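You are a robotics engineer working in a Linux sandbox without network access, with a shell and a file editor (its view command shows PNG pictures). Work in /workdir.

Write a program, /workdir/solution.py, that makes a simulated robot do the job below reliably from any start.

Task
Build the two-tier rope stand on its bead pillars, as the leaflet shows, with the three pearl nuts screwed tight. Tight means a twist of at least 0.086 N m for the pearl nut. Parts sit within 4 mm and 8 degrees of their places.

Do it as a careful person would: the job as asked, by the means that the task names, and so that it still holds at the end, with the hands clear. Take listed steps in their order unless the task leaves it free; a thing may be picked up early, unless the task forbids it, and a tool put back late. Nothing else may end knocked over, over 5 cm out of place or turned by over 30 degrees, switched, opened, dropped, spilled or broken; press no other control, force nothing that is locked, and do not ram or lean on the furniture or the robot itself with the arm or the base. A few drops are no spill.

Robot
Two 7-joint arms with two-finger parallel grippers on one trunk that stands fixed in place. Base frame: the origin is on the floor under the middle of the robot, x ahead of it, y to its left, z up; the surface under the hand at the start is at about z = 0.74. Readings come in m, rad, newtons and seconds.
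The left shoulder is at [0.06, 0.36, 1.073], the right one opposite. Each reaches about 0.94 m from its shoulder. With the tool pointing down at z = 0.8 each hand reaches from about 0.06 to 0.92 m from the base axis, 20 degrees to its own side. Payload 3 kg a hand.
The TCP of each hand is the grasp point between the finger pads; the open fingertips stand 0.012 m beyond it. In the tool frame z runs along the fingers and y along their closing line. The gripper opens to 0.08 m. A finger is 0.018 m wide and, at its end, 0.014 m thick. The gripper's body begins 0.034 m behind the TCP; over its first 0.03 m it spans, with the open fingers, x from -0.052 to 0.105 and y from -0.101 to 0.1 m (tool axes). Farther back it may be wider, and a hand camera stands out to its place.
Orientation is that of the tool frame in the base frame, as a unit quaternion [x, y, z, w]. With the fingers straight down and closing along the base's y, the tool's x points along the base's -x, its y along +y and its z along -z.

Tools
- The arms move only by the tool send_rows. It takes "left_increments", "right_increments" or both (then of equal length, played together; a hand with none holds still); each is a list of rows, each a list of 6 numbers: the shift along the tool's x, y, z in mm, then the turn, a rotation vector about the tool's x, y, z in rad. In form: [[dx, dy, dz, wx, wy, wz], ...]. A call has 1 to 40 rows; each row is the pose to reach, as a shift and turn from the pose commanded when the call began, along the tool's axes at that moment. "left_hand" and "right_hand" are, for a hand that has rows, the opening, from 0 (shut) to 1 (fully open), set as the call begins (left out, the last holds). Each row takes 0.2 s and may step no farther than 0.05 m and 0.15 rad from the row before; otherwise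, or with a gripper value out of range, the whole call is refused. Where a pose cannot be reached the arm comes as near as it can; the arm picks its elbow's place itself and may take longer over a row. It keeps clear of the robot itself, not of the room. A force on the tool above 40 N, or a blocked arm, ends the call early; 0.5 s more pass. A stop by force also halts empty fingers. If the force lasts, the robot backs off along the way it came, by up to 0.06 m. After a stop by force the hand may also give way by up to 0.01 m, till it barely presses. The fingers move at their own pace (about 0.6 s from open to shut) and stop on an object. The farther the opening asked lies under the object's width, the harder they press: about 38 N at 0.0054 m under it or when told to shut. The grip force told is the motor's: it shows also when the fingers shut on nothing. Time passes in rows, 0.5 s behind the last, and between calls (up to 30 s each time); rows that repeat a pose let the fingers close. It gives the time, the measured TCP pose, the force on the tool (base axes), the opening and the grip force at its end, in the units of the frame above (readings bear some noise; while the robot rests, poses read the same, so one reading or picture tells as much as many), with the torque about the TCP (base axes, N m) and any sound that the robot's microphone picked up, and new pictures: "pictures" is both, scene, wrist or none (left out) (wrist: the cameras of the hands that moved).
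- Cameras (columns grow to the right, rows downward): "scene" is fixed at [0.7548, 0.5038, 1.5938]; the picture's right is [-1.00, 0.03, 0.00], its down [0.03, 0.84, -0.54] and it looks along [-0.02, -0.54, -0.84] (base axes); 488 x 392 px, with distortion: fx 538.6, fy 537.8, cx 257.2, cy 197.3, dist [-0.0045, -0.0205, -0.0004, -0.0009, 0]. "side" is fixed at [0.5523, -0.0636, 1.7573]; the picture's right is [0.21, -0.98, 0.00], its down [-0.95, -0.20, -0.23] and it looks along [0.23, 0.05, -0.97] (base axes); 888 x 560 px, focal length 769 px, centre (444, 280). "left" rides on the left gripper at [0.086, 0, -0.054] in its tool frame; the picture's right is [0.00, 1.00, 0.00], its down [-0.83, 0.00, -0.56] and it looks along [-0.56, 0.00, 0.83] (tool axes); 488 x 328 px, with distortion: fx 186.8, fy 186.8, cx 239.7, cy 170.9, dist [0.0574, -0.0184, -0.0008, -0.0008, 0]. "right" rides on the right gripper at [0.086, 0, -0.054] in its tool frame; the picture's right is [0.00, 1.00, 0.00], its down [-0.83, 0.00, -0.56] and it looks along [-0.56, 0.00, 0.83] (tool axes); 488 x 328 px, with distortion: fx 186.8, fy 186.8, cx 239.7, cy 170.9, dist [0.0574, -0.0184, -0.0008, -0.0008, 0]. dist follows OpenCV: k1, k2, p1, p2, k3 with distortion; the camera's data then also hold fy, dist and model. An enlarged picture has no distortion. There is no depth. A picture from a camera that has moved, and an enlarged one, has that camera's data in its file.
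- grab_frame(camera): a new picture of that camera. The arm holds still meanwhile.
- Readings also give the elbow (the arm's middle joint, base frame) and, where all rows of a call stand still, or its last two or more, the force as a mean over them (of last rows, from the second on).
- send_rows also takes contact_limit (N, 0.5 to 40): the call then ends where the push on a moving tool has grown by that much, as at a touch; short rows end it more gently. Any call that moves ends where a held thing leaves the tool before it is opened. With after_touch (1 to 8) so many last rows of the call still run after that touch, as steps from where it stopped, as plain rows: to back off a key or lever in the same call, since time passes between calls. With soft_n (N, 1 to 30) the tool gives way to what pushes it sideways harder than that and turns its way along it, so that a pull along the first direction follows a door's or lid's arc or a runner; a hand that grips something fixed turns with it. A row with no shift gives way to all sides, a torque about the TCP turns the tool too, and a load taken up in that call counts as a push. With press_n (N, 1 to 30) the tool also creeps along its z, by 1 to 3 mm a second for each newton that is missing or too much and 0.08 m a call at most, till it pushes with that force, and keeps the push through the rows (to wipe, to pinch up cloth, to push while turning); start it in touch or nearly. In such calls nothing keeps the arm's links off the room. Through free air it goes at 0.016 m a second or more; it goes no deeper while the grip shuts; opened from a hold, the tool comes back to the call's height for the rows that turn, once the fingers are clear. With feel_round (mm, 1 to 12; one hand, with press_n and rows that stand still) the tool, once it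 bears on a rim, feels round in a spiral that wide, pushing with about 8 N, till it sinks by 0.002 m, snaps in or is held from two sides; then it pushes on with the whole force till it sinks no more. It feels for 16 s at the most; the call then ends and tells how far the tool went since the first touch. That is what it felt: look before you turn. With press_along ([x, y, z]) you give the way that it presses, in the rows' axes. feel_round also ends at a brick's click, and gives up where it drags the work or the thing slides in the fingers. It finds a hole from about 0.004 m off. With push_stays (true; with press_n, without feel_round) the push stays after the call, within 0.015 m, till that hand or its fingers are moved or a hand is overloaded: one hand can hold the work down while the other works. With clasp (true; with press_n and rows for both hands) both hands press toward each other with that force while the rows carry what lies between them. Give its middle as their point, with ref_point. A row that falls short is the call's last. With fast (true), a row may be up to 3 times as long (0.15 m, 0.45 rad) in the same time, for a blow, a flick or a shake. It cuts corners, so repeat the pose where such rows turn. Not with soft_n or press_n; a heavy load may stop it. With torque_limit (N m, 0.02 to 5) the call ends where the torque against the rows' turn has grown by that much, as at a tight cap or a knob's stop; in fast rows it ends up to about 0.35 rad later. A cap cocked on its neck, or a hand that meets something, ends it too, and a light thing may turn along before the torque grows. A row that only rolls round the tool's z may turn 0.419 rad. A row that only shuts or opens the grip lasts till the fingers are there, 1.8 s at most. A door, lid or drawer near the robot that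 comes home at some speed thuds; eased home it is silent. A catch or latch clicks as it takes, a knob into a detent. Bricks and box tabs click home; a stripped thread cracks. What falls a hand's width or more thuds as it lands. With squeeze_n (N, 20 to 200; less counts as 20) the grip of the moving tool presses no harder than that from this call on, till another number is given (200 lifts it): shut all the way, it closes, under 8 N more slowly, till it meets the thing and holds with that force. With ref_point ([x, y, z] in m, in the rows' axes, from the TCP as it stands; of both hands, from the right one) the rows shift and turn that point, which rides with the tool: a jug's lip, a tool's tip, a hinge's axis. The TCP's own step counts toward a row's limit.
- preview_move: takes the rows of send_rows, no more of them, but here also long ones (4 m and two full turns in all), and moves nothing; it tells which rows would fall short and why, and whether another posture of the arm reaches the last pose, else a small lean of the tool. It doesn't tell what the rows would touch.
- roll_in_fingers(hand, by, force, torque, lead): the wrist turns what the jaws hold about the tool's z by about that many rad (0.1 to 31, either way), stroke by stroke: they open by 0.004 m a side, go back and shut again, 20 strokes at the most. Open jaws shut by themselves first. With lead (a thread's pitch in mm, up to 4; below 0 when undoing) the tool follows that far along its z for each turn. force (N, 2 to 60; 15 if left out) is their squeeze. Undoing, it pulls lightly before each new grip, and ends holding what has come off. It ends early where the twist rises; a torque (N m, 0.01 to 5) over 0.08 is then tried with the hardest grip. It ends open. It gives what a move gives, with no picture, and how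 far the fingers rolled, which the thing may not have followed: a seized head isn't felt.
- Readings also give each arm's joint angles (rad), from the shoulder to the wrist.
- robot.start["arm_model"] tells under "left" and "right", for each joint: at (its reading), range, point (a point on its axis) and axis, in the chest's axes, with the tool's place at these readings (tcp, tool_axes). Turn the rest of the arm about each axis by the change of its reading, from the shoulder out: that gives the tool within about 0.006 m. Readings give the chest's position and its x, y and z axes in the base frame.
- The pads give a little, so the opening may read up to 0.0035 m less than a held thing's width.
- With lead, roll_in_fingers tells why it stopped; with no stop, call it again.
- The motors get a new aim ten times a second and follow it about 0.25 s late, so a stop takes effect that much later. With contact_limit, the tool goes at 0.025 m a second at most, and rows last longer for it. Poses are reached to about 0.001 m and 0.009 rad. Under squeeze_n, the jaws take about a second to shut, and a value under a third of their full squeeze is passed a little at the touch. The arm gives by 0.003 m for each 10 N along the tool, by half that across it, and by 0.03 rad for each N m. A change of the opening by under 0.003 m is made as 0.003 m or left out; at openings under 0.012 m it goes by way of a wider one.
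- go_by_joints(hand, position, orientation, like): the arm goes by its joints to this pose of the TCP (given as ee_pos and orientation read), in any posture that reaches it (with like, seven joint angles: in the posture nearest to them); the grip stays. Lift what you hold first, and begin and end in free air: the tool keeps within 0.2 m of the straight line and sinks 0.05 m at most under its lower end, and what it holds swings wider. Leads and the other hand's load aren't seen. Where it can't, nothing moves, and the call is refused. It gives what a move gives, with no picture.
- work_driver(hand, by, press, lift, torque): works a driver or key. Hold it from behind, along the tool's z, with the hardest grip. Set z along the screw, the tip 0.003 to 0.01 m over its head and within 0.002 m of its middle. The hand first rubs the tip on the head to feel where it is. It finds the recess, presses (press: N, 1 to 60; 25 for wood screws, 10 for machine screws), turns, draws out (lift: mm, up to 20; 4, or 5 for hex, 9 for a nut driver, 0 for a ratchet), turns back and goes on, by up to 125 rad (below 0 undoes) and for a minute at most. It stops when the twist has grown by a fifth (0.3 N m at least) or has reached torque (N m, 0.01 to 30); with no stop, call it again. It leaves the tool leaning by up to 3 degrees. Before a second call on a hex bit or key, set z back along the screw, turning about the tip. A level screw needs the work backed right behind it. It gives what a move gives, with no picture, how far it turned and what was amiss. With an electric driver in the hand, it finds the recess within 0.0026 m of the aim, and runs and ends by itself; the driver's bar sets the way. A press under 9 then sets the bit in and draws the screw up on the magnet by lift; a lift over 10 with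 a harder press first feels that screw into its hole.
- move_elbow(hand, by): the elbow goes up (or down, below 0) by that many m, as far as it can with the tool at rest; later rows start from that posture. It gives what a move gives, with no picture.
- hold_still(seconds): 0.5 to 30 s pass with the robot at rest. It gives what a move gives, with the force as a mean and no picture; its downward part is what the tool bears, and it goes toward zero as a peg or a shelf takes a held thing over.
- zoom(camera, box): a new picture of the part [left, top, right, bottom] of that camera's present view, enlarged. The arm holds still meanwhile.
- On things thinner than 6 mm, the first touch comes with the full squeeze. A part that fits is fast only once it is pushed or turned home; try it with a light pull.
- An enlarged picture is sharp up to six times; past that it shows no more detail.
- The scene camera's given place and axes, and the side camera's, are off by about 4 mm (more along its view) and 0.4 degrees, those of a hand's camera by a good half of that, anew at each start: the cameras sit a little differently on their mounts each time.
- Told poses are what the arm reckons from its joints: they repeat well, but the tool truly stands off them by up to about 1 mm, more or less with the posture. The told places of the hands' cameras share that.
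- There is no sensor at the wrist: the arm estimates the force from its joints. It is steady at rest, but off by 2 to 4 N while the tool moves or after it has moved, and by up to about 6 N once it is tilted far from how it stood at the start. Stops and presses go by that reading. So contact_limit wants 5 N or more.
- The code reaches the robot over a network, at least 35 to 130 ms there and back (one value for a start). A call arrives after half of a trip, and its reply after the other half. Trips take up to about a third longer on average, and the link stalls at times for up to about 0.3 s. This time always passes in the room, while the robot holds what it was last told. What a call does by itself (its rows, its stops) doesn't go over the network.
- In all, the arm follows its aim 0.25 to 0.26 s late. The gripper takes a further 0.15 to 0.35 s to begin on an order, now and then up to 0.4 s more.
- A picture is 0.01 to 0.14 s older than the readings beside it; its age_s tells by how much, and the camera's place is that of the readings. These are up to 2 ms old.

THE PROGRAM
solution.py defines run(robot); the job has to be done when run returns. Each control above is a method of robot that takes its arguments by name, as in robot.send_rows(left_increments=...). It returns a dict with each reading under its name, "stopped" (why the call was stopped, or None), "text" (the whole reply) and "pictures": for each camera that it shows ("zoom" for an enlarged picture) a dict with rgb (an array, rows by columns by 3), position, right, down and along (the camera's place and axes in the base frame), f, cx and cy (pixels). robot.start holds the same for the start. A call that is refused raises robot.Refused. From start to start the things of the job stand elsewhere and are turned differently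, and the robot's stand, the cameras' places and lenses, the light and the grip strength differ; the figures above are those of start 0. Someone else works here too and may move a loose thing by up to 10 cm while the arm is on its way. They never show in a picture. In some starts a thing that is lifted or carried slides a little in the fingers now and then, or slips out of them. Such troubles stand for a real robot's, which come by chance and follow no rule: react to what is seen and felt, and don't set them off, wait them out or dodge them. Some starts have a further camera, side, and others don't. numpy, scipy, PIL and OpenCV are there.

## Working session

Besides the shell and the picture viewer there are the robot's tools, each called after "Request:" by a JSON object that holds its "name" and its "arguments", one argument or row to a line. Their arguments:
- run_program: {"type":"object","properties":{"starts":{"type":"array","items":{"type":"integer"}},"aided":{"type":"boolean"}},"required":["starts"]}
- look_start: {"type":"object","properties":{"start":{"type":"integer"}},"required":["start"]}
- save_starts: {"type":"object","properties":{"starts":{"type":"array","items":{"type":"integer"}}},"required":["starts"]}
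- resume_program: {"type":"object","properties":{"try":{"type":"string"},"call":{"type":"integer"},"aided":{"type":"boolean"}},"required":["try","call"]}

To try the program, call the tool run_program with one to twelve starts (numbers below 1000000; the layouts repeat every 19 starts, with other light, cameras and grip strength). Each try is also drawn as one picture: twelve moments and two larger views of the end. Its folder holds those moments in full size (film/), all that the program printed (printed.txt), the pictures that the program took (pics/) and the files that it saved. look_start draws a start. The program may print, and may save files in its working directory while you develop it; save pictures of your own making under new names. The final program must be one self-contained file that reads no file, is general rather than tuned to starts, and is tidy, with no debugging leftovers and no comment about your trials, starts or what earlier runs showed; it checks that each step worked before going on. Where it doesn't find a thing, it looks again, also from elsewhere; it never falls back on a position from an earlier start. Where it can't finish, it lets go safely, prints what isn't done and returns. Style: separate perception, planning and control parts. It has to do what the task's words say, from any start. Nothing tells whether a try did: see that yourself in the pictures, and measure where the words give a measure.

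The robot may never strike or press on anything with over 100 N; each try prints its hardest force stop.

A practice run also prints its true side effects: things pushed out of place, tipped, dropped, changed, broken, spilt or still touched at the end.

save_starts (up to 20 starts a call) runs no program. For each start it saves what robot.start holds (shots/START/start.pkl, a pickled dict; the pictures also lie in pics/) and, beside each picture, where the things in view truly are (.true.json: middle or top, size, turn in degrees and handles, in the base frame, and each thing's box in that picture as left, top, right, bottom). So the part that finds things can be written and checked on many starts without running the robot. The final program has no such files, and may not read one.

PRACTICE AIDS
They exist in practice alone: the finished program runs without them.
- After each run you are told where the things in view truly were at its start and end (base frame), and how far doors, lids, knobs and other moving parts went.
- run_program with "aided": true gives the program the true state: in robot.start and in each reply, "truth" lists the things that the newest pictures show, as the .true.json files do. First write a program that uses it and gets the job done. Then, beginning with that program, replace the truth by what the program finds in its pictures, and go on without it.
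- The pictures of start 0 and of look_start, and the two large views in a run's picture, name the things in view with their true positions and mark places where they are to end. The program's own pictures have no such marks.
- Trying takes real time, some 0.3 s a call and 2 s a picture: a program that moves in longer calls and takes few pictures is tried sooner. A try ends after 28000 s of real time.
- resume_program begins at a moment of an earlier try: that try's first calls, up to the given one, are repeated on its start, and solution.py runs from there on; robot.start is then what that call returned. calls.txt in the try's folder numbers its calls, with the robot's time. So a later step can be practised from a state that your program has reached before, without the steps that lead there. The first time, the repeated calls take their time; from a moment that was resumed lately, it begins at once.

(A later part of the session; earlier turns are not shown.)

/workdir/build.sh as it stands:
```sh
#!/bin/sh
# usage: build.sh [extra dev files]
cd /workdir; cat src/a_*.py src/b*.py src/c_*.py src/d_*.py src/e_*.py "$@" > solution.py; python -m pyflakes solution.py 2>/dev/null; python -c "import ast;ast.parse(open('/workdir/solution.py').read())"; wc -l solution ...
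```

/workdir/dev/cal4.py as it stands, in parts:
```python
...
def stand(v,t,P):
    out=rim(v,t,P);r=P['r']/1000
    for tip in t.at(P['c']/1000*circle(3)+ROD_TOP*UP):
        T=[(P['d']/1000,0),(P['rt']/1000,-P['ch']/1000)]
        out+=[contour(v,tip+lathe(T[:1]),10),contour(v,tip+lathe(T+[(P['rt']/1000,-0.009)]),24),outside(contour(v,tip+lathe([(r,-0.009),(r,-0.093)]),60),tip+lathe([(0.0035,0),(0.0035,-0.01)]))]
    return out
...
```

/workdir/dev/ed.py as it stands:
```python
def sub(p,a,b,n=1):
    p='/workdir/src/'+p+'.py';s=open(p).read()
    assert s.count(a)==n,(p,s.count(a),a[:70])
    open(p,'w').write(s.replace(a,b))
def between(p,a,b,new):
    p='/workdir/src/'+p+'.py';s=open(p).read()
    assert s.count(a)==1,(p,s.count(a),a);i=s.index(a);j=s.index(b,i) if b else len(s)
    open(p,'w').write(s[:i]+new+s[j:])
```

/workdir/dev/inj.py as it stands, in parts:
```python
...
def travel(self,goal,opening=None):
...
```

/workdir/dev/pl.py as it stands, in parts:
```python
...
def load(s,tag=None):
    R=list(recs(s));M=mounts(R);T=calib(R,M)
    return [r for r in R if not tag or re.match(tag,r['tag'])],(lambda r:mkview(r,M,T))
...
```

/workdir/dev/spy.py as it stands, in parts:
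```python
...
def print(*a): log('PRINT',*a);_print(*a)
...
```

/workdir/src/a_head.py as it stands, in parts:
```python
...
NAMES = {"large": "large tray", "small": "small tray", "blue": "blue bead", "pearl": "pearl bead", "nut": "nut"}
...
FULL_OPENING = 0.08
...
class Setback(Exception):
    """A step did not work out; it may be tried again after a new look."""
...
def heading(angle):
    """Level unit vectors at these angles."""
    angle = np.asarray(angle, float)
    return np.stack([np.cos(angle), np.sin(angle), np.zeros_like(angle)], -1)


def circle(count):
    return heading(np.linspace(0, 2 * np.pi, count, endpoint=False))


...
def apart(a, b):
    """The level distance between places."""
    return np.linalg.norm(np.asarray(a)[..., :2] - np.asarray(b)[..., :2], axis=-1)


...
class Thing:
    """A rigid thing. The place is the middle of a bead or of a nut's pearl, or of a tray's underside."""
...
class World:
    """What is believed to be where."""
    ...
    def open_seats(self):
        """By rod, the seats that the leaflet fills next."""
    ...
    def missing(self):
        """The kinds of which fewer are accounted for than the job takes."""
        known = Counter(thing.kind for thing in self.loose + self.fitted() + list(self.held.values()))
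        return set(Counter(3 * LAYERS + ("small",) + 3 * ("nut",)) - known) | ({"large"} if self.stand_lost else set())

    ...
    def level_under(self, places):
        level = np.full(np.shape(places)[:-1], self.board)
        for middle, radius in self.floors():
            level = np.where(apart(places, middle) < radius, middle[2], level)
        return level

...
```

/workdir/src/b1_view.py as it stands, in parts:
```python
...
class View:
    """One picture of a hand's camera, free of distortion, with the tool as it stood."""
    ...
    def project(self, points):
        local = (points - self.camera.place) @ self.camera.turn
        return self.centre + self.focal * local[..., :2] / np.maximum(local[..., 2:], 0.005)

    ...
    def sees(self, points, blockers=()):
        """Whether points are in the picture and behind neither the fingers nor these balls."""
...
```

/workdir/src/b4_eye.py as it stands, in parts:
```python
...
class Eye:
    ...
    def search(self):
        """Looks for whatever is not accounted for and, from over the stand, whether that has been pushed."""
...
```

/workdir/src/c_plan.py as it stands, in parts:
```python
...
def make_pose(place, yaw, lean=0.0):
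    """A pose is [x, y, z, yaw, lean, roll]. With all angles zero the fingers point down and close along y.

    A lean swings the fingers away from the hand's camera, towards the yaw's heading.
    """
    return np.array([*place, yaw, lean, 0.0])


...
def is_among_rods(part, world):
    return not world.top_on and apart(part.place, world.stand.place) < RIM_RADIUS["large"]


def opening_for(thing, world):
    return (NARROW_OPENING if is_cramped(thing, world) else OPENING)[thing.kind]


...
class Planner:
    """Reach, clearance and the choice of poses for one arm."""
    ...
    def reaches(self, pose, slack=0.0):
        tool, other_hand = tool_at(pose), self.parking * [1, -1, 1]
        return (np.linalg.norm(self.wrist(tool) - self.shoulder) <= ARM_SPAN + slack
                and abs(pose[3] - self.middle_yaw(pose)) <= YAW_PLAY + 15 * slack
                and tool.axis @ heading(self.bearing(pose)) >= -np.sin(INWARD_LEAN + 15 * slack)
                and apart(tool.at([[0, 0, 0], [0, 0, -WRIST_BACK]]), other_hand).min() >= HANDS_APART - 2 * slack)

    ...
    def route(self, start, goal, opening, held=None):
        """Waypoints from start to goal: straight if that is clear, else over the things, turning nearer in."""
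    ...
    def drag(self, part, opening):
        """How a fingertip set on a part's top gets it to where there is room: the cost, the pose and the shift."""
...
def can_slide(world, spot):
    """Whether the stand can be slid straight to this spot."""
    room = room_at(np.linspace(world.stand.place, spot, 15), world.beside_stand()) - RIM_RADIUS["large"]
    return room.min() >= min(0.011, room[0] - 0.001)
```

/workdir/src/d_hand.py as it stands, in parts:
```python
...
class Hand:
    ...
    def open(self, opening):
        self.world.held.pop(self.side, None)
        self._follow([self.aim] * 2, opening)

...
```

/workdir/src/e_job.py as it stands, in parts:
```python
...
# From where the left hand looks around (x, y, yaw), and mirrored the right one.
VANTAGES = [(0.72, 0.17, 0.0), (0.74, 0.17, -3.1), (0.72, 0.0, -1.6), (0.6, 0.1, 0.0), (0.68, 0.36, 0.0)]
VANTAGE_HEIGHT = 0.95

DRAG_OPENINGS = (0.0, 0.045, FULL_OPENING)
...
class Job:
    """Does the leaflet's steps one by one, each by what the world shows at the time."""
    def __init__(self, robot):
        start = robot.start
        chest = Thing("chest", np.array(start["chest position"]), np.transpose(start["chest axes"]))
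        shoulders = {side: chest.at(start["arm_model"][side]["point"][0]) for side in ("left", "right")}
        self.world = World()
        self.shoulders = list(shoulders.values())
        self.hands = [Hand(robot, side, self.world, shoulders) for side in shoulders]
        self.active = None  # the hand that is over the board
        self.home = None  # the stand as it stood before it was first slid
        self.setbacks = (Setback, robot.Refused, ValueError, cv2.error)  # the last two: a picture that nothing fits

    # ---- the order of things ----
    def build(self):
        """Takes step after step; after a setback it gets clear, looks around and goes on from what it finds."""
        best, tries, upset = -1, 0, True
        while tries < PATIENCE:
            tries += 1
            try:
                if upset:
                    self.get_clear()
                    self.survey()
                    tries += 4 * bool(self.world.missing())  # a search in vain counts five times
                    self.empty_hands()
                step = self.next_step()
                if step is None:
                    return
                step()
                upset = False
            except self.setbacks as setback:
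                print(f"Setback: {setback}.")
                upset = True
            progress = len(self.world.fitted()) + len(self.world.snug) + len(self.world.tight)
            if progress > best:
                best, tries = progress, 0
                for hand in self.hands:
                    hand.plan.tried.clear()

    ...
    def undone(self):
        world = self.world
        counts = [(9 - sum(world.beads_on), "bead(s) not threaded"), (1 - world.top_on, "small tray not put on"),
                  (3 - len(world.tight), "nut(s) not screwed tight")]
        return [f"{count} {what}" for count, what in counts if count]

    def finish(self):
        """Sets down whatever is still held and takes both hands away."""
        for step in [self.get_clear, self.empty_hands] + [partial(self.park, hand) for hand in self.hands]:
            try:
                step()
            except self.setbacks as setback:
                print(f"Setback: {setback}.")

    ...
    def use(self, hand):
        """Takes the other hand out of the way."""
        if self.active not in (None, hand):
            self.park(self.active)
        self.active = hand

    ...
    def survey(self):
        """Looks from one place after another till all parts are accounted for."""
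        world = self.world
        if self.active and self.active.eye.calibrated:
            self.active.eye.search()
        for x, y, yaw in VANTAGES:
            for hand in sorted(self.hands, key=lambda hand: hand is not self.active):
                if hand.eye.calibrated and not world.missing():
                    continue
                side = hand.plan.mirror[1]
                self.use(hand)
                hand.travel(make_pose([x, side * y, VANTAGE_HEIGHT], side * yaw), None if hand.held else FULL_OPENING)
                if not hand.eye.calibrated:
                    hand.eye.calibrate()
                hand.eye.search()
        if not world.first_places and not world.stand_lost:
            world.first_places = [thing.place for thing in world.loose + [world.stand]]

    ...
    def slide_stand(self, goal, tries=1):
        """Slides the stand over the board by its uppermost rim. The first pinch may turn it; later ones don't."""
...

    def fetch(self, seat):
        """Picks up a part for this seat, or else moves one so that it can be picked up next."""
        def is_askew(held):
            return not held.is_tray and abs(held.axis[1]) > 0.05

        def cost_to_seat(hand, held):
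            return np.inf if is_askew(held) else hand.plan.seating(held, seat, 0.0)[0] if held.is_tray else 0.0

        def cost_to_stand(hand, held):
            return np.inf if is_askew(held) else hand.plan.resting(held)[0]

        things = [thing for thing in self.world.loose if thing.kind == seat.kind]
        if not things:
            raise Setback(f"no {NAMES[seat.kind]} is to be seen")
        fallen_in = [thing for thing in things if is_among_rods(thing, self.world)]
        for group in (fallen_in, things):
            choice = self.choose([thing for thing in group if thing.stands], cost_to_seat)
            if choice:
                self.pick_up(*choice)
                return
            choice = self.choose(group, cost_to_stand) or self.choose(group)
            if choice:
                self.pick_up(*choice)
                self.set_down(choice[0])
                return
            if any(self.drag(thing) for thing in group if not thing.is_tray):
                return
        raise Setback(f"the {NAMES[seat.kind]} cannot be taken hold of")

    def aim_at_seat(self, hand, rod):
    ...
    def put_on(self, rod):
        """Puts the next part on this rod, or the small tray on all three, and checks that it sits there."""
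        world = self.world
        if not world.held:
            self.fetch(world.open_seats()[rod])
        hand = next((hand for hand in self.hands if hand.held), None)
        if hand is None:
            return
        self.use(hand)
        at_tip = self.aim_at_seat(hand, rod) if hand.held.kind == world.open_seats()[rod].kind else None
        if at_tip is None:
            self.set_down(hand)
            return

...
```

```bash
cd /workdir && n=$(grep -n "> 606 drag" runs/035_start179/log.txt | cut -d: -f1); sed -n "$n,$((n+14))p" runs/035_start179/log.txt | cut -c1-330; python3 - <<'E'
import pickle,numpy as np
with open('/workdir/runs/035_start179/rec.pkl','rb') as f:
    while True:
        try: r=pickle.load(f)
        except EOFError: break
        if 595<r['n']<640 and r['pic'].get('dist') is not None: print(r['n'],np.round(r['tool'][0],3),[(t['centre'],t['tilt'],t['yaw']) for t in r['truth'] if t['name']=='pearl nut' and t['centre'][2]<0.85])
E
ls runs/035_start181/pics | awk -F_ '$1>553 && $1<600 && $2!~/zoom/ && /png/' | tr '\n' ' '
```

```text
[1724] > 606 drag nut [ 0.6236 -0.1167  0.7615] tilt 89
[1743]    607 762.8 r [0.6495, -0.1555, 0.8617] w 0.0798 0.0 f [-0.9, -0.3, -0.8] tz 0.18 q [0.3, 0.5, 0.0, 1.9, -0.0, 0.7, -0.3] {'right_hand': 1.0} 
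[1749]    608 766.8 r [0.65, -0.1549, 0.7868] w 0.0798 0.0 f [0.8, -1.0, 0.5] tz 0.13 q [0.3, 0.7, 0.0, 1.9, -0.0, 0.6, -0.3] {'contact_limit': 6.0} stopped in row 9 (right hand): the force on the tool changed by as much as was asked; the commanded pose now lies on the row's line, as far along as the tool got
[1752]    609 767.6 r [0.6503, -0.1554, 0.7867] w 0.0798 0.1 f [2.1, -0.5, 3.5] tz 0.17 q [0.3, 0.7, 0.0, 1.9, -0.0, 0.6, -0.3] {} 
[1761]    610 769.8 r [0.6697, -0.1897, 0.7848] w 0.0798 0.1 f [-0.8, -0.9, 1.5] tz 0.11 q [0.2, 0.7, 0.0, 1.9, -0.0, 0.6, -0.4] {'contact_limit': 12.0} 
[1763]    611 771.3 r [0.6696, -0.1902, 0.8598] w 0.0798 0.1 f [0.2, -2.1, 0.4] tz 0.14 q [0.2, 0.5, 0.1, 1.9, -0.0, 0.7, -0.4] {} heard: thud
[1763] > 611 survey
[1767]    614 774.8 r [0.7206, -0.1701, 0.9505] w 0.0798 0.1 f [-1.0, -2.6, -1.2] tz 0.12 q [0.3, 0.5, -0.1, 1.6, 0.0, 1.0, 0.3] {'right_hand': 1.0} 
[1769]     ~ 617 fit_part nut [ 0.6622 -0.0673  0.8703] tilt 0 share 0.1 ERR [  0.2 -78.3   4.3] tilt 0/0
[1772]    618 779.2 r [0.46, -0.3305, 0.9797] w 0.0798 0.0 f [-0.2, -0.8, 0.8] tz 0.12 q [0.2, -0.3, -0.1, 2.7, -0.1, 0.8, 0.1] {} 
[1774]    619 782.0 l [0.7196, 0.1688, 0.95] w 0.08 0.0 f [0.2, 1.6, -0.8] tz -0.11 q [0.4, 0.5, -0.1, 1.6, 0.1, 1.0, 0.2] {'left_hand': 1.0} 
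[1780]    622 788.9 l [0.7376, 0.1691, 0.9497] w 0.08 0.0 f [1.6, -0.1, 0.1] tz 0.03 q [0.0, 0.6, 0.3, 1.5, -0.2, 1.0, -2.4] {'left_hand': 1.0} 
[1781]    623 790.2 l [0.7401, 0.1694, 0.9492] w 0.08 0.1 f [0.9, -0.4, 0.2] tz -0.02 q [-0.0, 0.6, 0.4, 1.5, -0.2, 1.0, -2.7] {'left_hand': 1.0} 
[1783]     ~ 626 fit_part nut [ 0.663  -0.0648  0.8707] tilt 0 share 0.05 ERR [  1.  -75.8   4.7] tilt 0/0
[1787]    627 797.3 l [0.4906, 0.3114, 0.9766] w 0.08 0.0 f [1.3, -1.0, -0.4] tz 0.14 q [-0.0, -0.2, 0.2, 2.6, 0.0, 0.8, -0.3] {} 
613 [ 0.67 -0.19  0.86] [([0.437, -0.05, 0.013], 87, 177.0)]
616 [ 0.72 -0.17  0.95] [([0.437, -0.05, 0.013], 87, 177.0)]
621 [0.72  0.169 0.949] [([0.437, -0.05, 0.013], 87, 177.0)]
625 [0.74  0.169 0.949] [([0.437, -0.05, 0.013], 87, 177.0)]
632 [ 0.74 -0.17  0.95] [([0.437, -0.05, 0.013], 87, 177.0)]
635 [ 0.72 -0.    0.95] [([0.437, -0.05, 0.013], 87, 177.0)]
561_right.png 570_right.png 579_right.png 589_right.png 
```

```bash
cd /workdir && cat > tmp/v1.py <<'E'
import sys,pickle
for f in ['src/a_head.py','src/b1_view.py','src/b2_shapes.py','src/b3_find.py']: exec(open(f).read())
def view_of(r):
    p=dict(r['pic']);p['rgb']=cv2.imdecode(r['png'],1)
    return View(p,Thing('camera',*r['camera']),Thing('tool',*r['tool']),r['opening'])
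P=np.array([0.902,-0.17,0.761]);ims=[]
with open('runs/035_start181/rec.pkl','rb') as f:
    while True:
        try: r=pickle.load(f)
        except EOFError: break
        if 553<r['n']<612 and r['pic'].get('dist') is not None:
            v=view_of(r);px=v.project(P);print(r['n'],np.round(r['tool'][0],2),px.round(),v.sees(P[None]),np.linalg.norm(P-v.camera.place).round(2))
            if (0<px).all() and (px<v.size).all():
                im=v.rgb.astype(np.uint8)[...,::-1].copy();cv2.circle(im,tuple(px.astype(int).tolist()),22,(0,0,255),1);ims.append(im)
cv2.imwrite('view/a.png',np.hstack(ims[:2]))
E
python3 tmp/v1.py
```

```text
560 [ 0.72 -0.03  0.94] [292. 230.] [False] 0.38
564 [ 0.72 -0.17  0.95] [239. 213.] [ True] 0.36
569 [0.72 0.17 0.95] [ 57. 218.] [ True] 0.49
573 [0.74 0.17 0.95] [631. -38.] [False] 0.43
580 [ 0.74 -0.17  0.95] [231. -75.] [False] 0.26
584 [0.72 0.   0.95] [  15. -100.] [False] 0.31
590 [ 0.72 -0.    0.95] [343. 210.] [ True] 0.39
595 [0.6  0.1  0.95] [120. 255.] [False] 0.53
600 [ 0.6  -0.1   0.95] [208. 252.] [ True] 0.46
605 [ 0.68 -0.36  0.95] [334. 229.] [False] 0.43
609 [0.68 0.36 0.95] [-25. 232.] [False] 0.66
611 [0.68 0.36 0.95] [-25. 232.] [False] 0.66
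```

View /workdir/view/a.png

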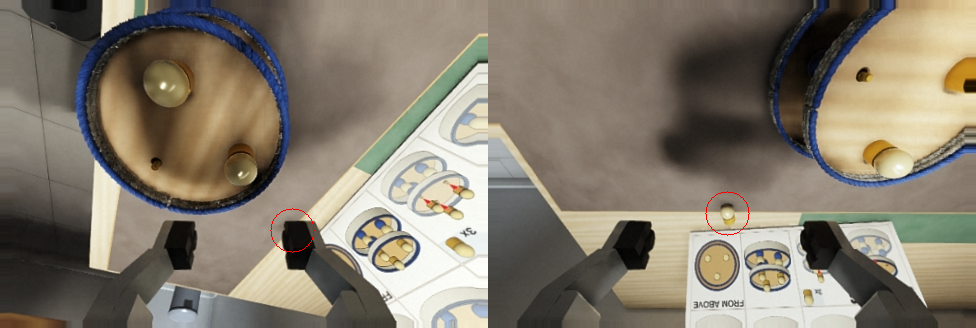

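```bash
cd /workdir && python3 - <<'E'
import sys;sys.path.insert(0,'dev')
from ed import *
sub('e_job','''VANTAGES = [(0.72, 0.17, 0.0), (0.74, 0.17, -3.1), (0.72, 0.0, -1.6), (0.6, 0.1, 0.0), (0.68, 0.36, 0.0)]
VANTAGE_HEIGHT = 0.95
''','''VANTAGES = [(0.72, 0.17, 0.0), (0.74, 0.17, -3.1), (0.72, 0.0, -1.6), (0.6, 0.1, 0.0), (0.68, 0.36, 0.0),
            (0.8, 0.22, -1.6), (0.6, 0.2, -1.6)]
VANTAGE_HEIGHT = 0.95
''')
sub('e_job','''        self.home = None  # the stand as it stood before it was first slid
''','''        self.home = None  # the stand as it stood before it was first slid
        self.vain_searches = 0
''')
sub('e_job','''        """Looks from one place after another till all parts are accounted for."""
        world = self.world
''','''        """Looks from one place after another till all parts are accounted for; from others, if that was in vain."""
        world = self.world
        aside = 0.05 * bool(self.vain_searches) * heading(2.4 * self.vain_searches)
''')
sub('e_job','''                if hand.eye.calibrated and not world.missing():
                    continue
                side = hand.plan.mirror[1]
                self.use(hand)
                hand.travel(make_pose([x, side * y, VANTAGE_HEIGHT], side * yaw), None if hand.held else FULL_OPENING)
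''','''                side = hand.plan.mirror[1]
                vantage = make_pose([x, side * y, VANTAGE_HEIGHT] + aside, side * yaw)
                if hand.eye.calibrated and not world.missing() or not hand.plan.reaches(vantage, slack=0.008):
                    continue
                self.use(hand)
                hand.travel(vantage, None if hand.held else FULL_OPENING)
''')
sub('e_job','''                hand.eye.search()
        if not world.first_places''','''                hand.eye.search()
        self.vain_searches = self.vain_searches + 1 if world.missing() else 0
        if not world.first_places''')
sub('e_job','''                    tries += 4 * bool(self.world.missing())  # a search in vain counts five times
''','''                    tries += 4 * bool(self.vain_searches)  # a search in vain counts five times
''')
sub('e_job','''    def fetch(self, seat):
        """Picks up a part for this seat, or else moves one so that it can be picked up next."""
        def is_askew''','''    def fetch(self, rod):
        """Picks up the next part for this rod, or else moves one so that it can be picked up next."""
        world = self.world
        seat = world.open_seats()[rod]

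        def is_askew''')
sub('e_job','''        things = [thing for thing in self.world.loose if thing.kind == seat.kind]
''','''        things = [thing for thing in world.loose if thing.kind == seat.kind]
''')
sub('e_job','''is_among_rods(thing, self.world)]''','''is_among_rods(thing, world)]''')
sub('e_job','''            if any(self.drag(thing) for thing in group if not thing.is_tray):
                return
        raise Setback(f"the {NAMES[seat.kind]} cannot be taken hold of")
''','''            if any(self.drag(thing) for thing in group if may_be_dragged(thing, world)):
                return
        if not self.home or apart(self.home.place, world.stand.place) < 0.03 or not can_slide(world, self.home.place):
            raise Setback(f"the {NAMES[seat.kind]} cannot be taken hold of")
        self.slide_stand(self.home)  # out of the hand's way
        self.fetch(rod)
''')
sub('e_job','''            self.fetch(world.open_seats()[rod])
''','''            self.fetch(rod)
''')
sub('c_plan','''def opening_for(''','''def may_be_dragged(thing, world):
    """Whether it is a bead or nut that can't roll away from under a fingertip."""
    return not thing.is_tray and (thing.stands or world.level_under(thing.place) > world.board)


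def opening_for(''')
E
cat > tmp/r2.py <<'E'
for f in ['src/a_head.py','src/c_plan.py']: exec(open(f).read())
exec(open('src/e_job.py').read().split('class Job')[0])
W=World(0.749,Thing('large',np.array([0.694,-0.025,0.749])),False);W.beads_on=[3,3,3];W.top_on=True;W.nut_turn={0:0.,1:0.,2:0.}
for n in range(6):
  aside=0.05*bool(n)*heading(2.4*n)
  for s,sg in (('left',1),('right',-1)):
    P=Planner(s,np.array([0.06,sg*0.36,1.073]),W);cur=make_pose(P.parking,0.0);out=''
    for x,y,yaw in VANTAGES:
        v=make_pose([x,sg*y,VANTAGE_HEIGHT]+aside,sg*yaw)
        if not P.reaches(v,0.008): out+='-';continue
        out+=('o' if P.reaches(v) else 's') if P.route(cur,v,0.08) and P.route(v,cur,0.08) else 'X'
    print(n,s,out)
E
python3 tmp/r2.py
cat > dev/res.py <<'E'

# ---- dev only: start from a resumed state ----
def dev_run(robot):
    st=dict(robot.hold_still(seconds=0.5))
    st['pictures']={s:robot.grab_frame(camera=s)['pictures'][s] for s in ('left','right')}
    st['arm_model']={'left':{'point':[[0.06,0.36,0]]},'right':{'point':[[0.06,-0.36,0]]}}
    robot.start=st
    job=Job(robot);W=job.world;W.beads_on=[3,3,3];W.top_on=True;W.nut_turn={0:42.,1:42.};W.snug={0,1}
    W.stand=Thing('large',np.array([0.684,-0.027,0.749]));job.home=Thing('large',np.array([0.8,-0.05,0.749]))
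    W.first_places=[np.array([x,y,0.76]) for x in(0.725,0.795,0.865) for y in(0.11,0.18,0.25)]+[np.array([0.685,y,0.77]) for y in(-0.2,-0.275,-0.35)]+[np.array([0.82,-0.265,0.75]),job.home.place]
    job.active=job.hands[1]
    _ns=job.next_step
    job.next_step=lambda: None if len(W.nut_turn)==3 else _ns()
    job.build();job.finish();print(job.undone())
E
./build.sh dev/spy.py dev/res.py; grep -n "put_on" runs/035_start181/log.txt | tail -7 | head -3
```

```text
0 left ooooooo
0 right ooooooo
1 left ooooooo
1 right ooooooo
2 left ooooooo
2 right ooooooo
3 left ooooooo
3 right oo-ooso
4 left ooooooo
4 right ooooooo
5 left oo-oo-o
5 right oooooso
1986 solution.py
408:[1305] > 453 put_on 0
497:[1638] > 556 put_on 2
539:[1717] > 609 put_on 2
```

Request:
{"name": "resume_program", "arguments": {
  "try": "035_start181",
  "call": 556,
  "aided": true
}}

```text
start 181: the program ran to its end; ended at 900 s after 114 calls; force stops 0; side effects: none; picture: runs/036_start181/film.png
truly, at the start (base frame, m): large rope tray middle [0.798, -0.056, 0.801], turned -90.0 degrees; small rope tray middle [0.817, -0.271, 0.76], turned -90.0 degrees; pillar bead middle [0.863, 0.104, 0.762], turned -90.0 degrees; pillar bead middle [0.793, 0.174, 0.762], turned -90.0 degrees; pillar bead middle [0.723, 0.244, 0.762], turned -90.0 degrees; pillar pearl middle [0.793, 0.104, 0.762], turned -90.0 degrees; pillar pearl middle [0.723, 0.174, 0.762], turned -90.0 degrees; pillar pearl middle [0.863, 0.244, 0.762], turned -90.0 degrees; pillar bead middle [0.723, 0.104, 0.762], turned -90.0 degrees; pillar bead middle [0.863, 0.174, 0.762], turned -90.0 degrees; pillar bead middle [0.793, 0.244, 0.762], turned -90.0 degrees; pearl nut middle [0.682, -0.206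, 0.767], turned -90.0 degrees; pearl nut middle [0.682, -0.281, 0.767], turned -90.0 degrees; pearl nut middle [0.682, -0.356, 0.767], turned -90.0 degrees; brown work board middle [0.753, -0.056, 0.744], turned -90.0 degrees
truly, at the end (base frame, m): large rope tray middle [0.68, -0.028, 0.801], turned -89.0 degrees; small rope tray middle [0.679, -0.028, 0.848], turned -89.0 degrees; pillar bead middle [0.724, -0.028, 0.824], turned -90.0 degrees; pillar bead middle [0.659, -0.066, 0.824], turned -89.0 degrees; pillar bead middle [0.659, -0.067, 0.772], turned -89.0 degrees; pillar pearl middle [0.658, 0.009, 0.798], turned -89.0 degrees; pillar pearl middle [0.659, -0.066, 0.798], turned -89.0 degrees; pillar pearl middle [0.724, -0.027, 0.798], turned -91.0 degrees; pillar bead middle [0.724, -0.027, 0.772], turned -89.0 degrees; pillar bead middle [0.657, 0.009, 0.824], turned -79.0 degrees; pillar bead middle [0.658, 0.01, 0.772], turned -86.0 degrees; pearl nut middle [0.724, -0.028, 0.861], turned -105.0 degrees; pearl nut middle [0.659, -0.067, 0.867], turned 50.0 degrees; pearl nut middle [0.658, 0.009, 0.861], turned -111.0 degrees
['3 nut(s) not screwed tight']
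```

Request:
{"name": "resume_program", "arguments": {
  "try": "035_start179",
  "call": 606,
  "aided": true
}}

```text
start 179: the program ran to its end; ended at 913 s after 108 calls; force stops 0; side effects: none; picture: runs/037_start179/film.png
truly, at the start (base frame, m): large rope tray middle [0.8, -0.05, 0.801], turned -90.0 degrees; small rope tray middle [0.82, -0.265, 0.76], turned -90.0 degrees; pillar bead middle [0.865, 0.11, 0.762], turned -90.0 degrees; pillar bead middle [0.795, 0.18, 0.762], turned -90.0 degrees; pillar bead middle [0.725, 0.25, 0.762], turned -90.0 degrees; pillar pearl middle [0.795, 0.11, 0.762], turned -90.0 degrees; pillar pearl middle [0.725, 0.18, 0.762], turned -90.0 degrees; pillar pearl middle [0.865, 0.25, 0.762], turned -90.0 degrees; pillar bead middle [0.725, 0.11, 0.762], turned -90.0 degrees; pillar bead middle [0.865, 0.18, 0.762], turned -90.0 degrees; pillar bead middle [0.795, 0.25, 0.762], turned -90.0 degrees; pearl nut middle [0.685, -0.2, 0.767], turned -90.0 degrees; pearl nut middle [0.685, -0.275, 0.767], turned -90.0 degrees; pearl nut middle [0.685, -0.35, 0.767], turned -90.0 degrees; brown work board middle [0.755, -0.05, 0.744], turned -90.0 degrees
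truly, at the end (base frame, m): large rope tray middle [0.705, -0.01, 0.801], turned -94.0 degrees; small rope tray middle [0.705, -0.011, 0.848], turned -94.0 degrees; pillar bead middle [0.749, -0.013, 0.824], turned -94.0 degrees; pillar bead middle [0.68, -0.047, 0.824], turned -95.0 degrees; pillar bead middle [0.68, -0.047, 0.772], turned -94.0 degrees; pillar pearl middle [0.685, 0.029, 0.798], turned -100.0 degrees; pillar pearl middle [0.681, -0.047, 0.798], turned -134.0 degrees; pillar pearl middle [0.75, -0.013, 0.798], turned -92.0 degrees; pillar bead middle [0.686, 0.029, 0.772], turned -95.0 degrees; pillar bead middle [0.686, 0.029, 0.824], turned -93.0 degrees; pillar bead middle [0.749, -0.013, 0.772], turned -92.0 degrees; pearl nut middle [0.749, -0.013, 0.861], turned -116.0 degrees; pearl nut middle [0.686, 0.029, 0.861], turned -85.0 degrees; pearl nut middle [0.681, -0.047, 0.867], turned 23.0 degrees
['3 nut(s) not screwed tight']
```

```bash
cd /workdir && for r in 036_start181 037_start179; do echo "== $r"; grep -E "PRINT|> [0-9]+ (drag|pick_up|set_down|slide_stand)|recognise|CRASH" runs/$r/log.txt | grep -v "None None" | sed 's/  */ /g' | cut -c1-150; done; mkdir -p old/src_038 && cp src/* old/src_038/ && ./build.sh && python3 dev/lint.py; md5sum solution.py; grep -nE "SPY|truth|open\(['\"]|pickle|log\(" solution.py | grep -v "np.log" | head; awk 'length>120' solution.py | wc -l
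```

```text
== 036_start181
[1560] ~ 71 recognise [ 0.8956 -0.1737 0.7639] nut [ 0.8977 -0.1687 0.7598] tilt 88 ERR [ 0.6 2.3 -1.4] tilt 88/87
[1561] > 71 pick_up right nut [ 0.8977 -0.1687 0.7598] tilt 88 [ 0.8919 -0.1698 0.7647 191. -50. 0. ]
[1576] > 79 set_down right
[1600] ~ 89 recognise [ 0.7504 -0.2245 0.7639] nut [ 0.746 -0.2253 0.771 ] tilt 0 ERR [ 1. 0.7 -1. ] tilt 0/0
[1600] > 89 pick_up right nut [ 0.746 -0.2253 0.771 ] tilt 0 [ 0.746 -0.2253 0.776 10. -0. 0. ]
[1637] PRINT ['3 nut(s) not screwed tight']
== 037_start179
[1521] ~ 14 recognise [ 0.6229 -0.1165 0.7646] nut [ 0.624 -0.117 0.7618] tilt 88 ERR [ 0.5 -0.4 -0.3] tilt 88/87
[1533] > 22 slide_stand large [ 0.8 -0.05 0.749] tilt 0
[1577] ~ 34 recognise [ 0.6249 -0.1156 0.7642] nut [ 0.6234 -0.1179 0.7613] tilt 87 ERR [-0. -1.2 -0.9] tilt 87/87
[1581] > 34 pick_up left nut [ 0.6234 -0.1179 0.7613] tilt 87 [ 0.6234 -0.1179 0.7663 -46. -0. 0. ]
[1601] > 42 set_down left
[1630] ~ 52 recognise [0.7558 0.2548 0.7646] nut [0.7544 0.256 0.7611] tilt 89 ERR [-0.8 0.5 -1. ] tilt 89/87
[1630] > 52 slide_stand large [ 0.7078 -0.0062 0.7486] tilt 0
[1676] > 63 pick_up left nut [0.7544 0.256 0.7611] tilt 89 [ 0.7534 0.2563 0.7662 -17. 12. -0. ]
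[1701] > 73 set_down left
[1719] ~ 83 recognise [0.7547 0.2587 0.7646] nut [0.7545 0.2605 0.77 ] tilt 0 ERR [ 0.5 0.5 -2. ] tilt 0/0
[1719] > 83 pick_up left nut [0.7545 0.2605 0.77 ] tilt 0 [ 0.7545 0.2605 0.775 20. -0. 0. ]
[1767] PRINT ['3 nut(s) not screwed tight']
1916 solution.py
unused top {'run'}
unused local grasp {'held'}
e810d583b45a05f8752f6cd746c0f7b0  solution.py
585:BLUE = 0.25  # log(blue / red) above which a colour counts as blue
0
```

```bash
cd /workdir && sed -n '/def survey/,/# ---- taking/p;/def fetch/,/def aim_at_seat/p' src/e_job.py
```

```text
    def survey(self):
        """Looks from one place after another till all parts are accounted for; from others, if that was in vain."""
        world = self.world
        aside = 0.05 * bool(self.vain_searches) * heading(2.4 * self.vain_searches)
        if self.active and self.active.eye.calibrated:
            self.active.eye.search()
        for x, y, yaw in VANTAGES:
            for hand in sorted(self.hands, key=lambda hand: hand is not self.active):
                side = hand.plan.mirror[1]
                vantage = make_pose([x, side * y, VANTAGE_HEIGHT] + aside, side * yaw)
                if hand.eye.calibrated and not world.missing() or not hand.plan.reaches(vantage, slack=0.008):
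                    continue
                self.use(hand)
                hand.travel(vantage, None if hand.held else FULL_OPENING)
                if not hand.eye.calibrated:
                    hand.eye.calibrate()
                hand.eye.search()
        self.vain_searches = self.vain_searches + 1 if world.missing() else 0
        if not world.first_places and not world.stand_lost:
            world.first_places = [thing.place for thing in world.loose + [world.stand]]

    # ---- taking and leaving things ----
    def fetch(self, rod):
        """Picks up the next part for this rod, or else moves one so that it can be picked up next."""
        world = self.world
        seat = world.open_seats()[rod]

        def is_askew(held):
            return not held.is_tray and abs(held.axis[1]) > 0.05

        def cost_to_seat(hand, held):
            return np.inf if is_askew(held) else hand.plan.seating(held, seat, 0.0)[0] if held.is_tray else 0.0

        def cost_to_stand(hand, held):
            return np.inf if is_askew(held) else hand.plan.resting(held)[0]

        things = [thing for thing in world.loose if thing.kind == seat.kind]
        if not things:
            raise Setback(f"no {NAMES[seat.kind]} is to be seen")
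        fallen_in = [thing for thing in things if is_among_rods(thing, world)]
        for group in (fallen_in, things):
            choice = self.choose([thing for thing in group if thing.stands], cost_to_seat)
            if choice:
                self.pick_up(*choice)
                return
            choice = self.choose(group, cost_to_stand) or self.choose(group)
            if choice:
                self.pick_up(*choice)
                self.set_down(choice[0])
                return
            if any(self.drag(thing) for thing in group if may_be_dragged(thing, world)):
                return
        if not self.home or apart(self.home.place, world.stand.place) < 0.03 or not can_slide(world, self.home.place):
            raise Setback(f"the {NAMES[seat.kind]} cannot be taken hold of")
        self.slide_stand(self.home)  # out of the hand's way
        self.fetch(rod)

    def aim_at_seat(self, hand, rod):
```

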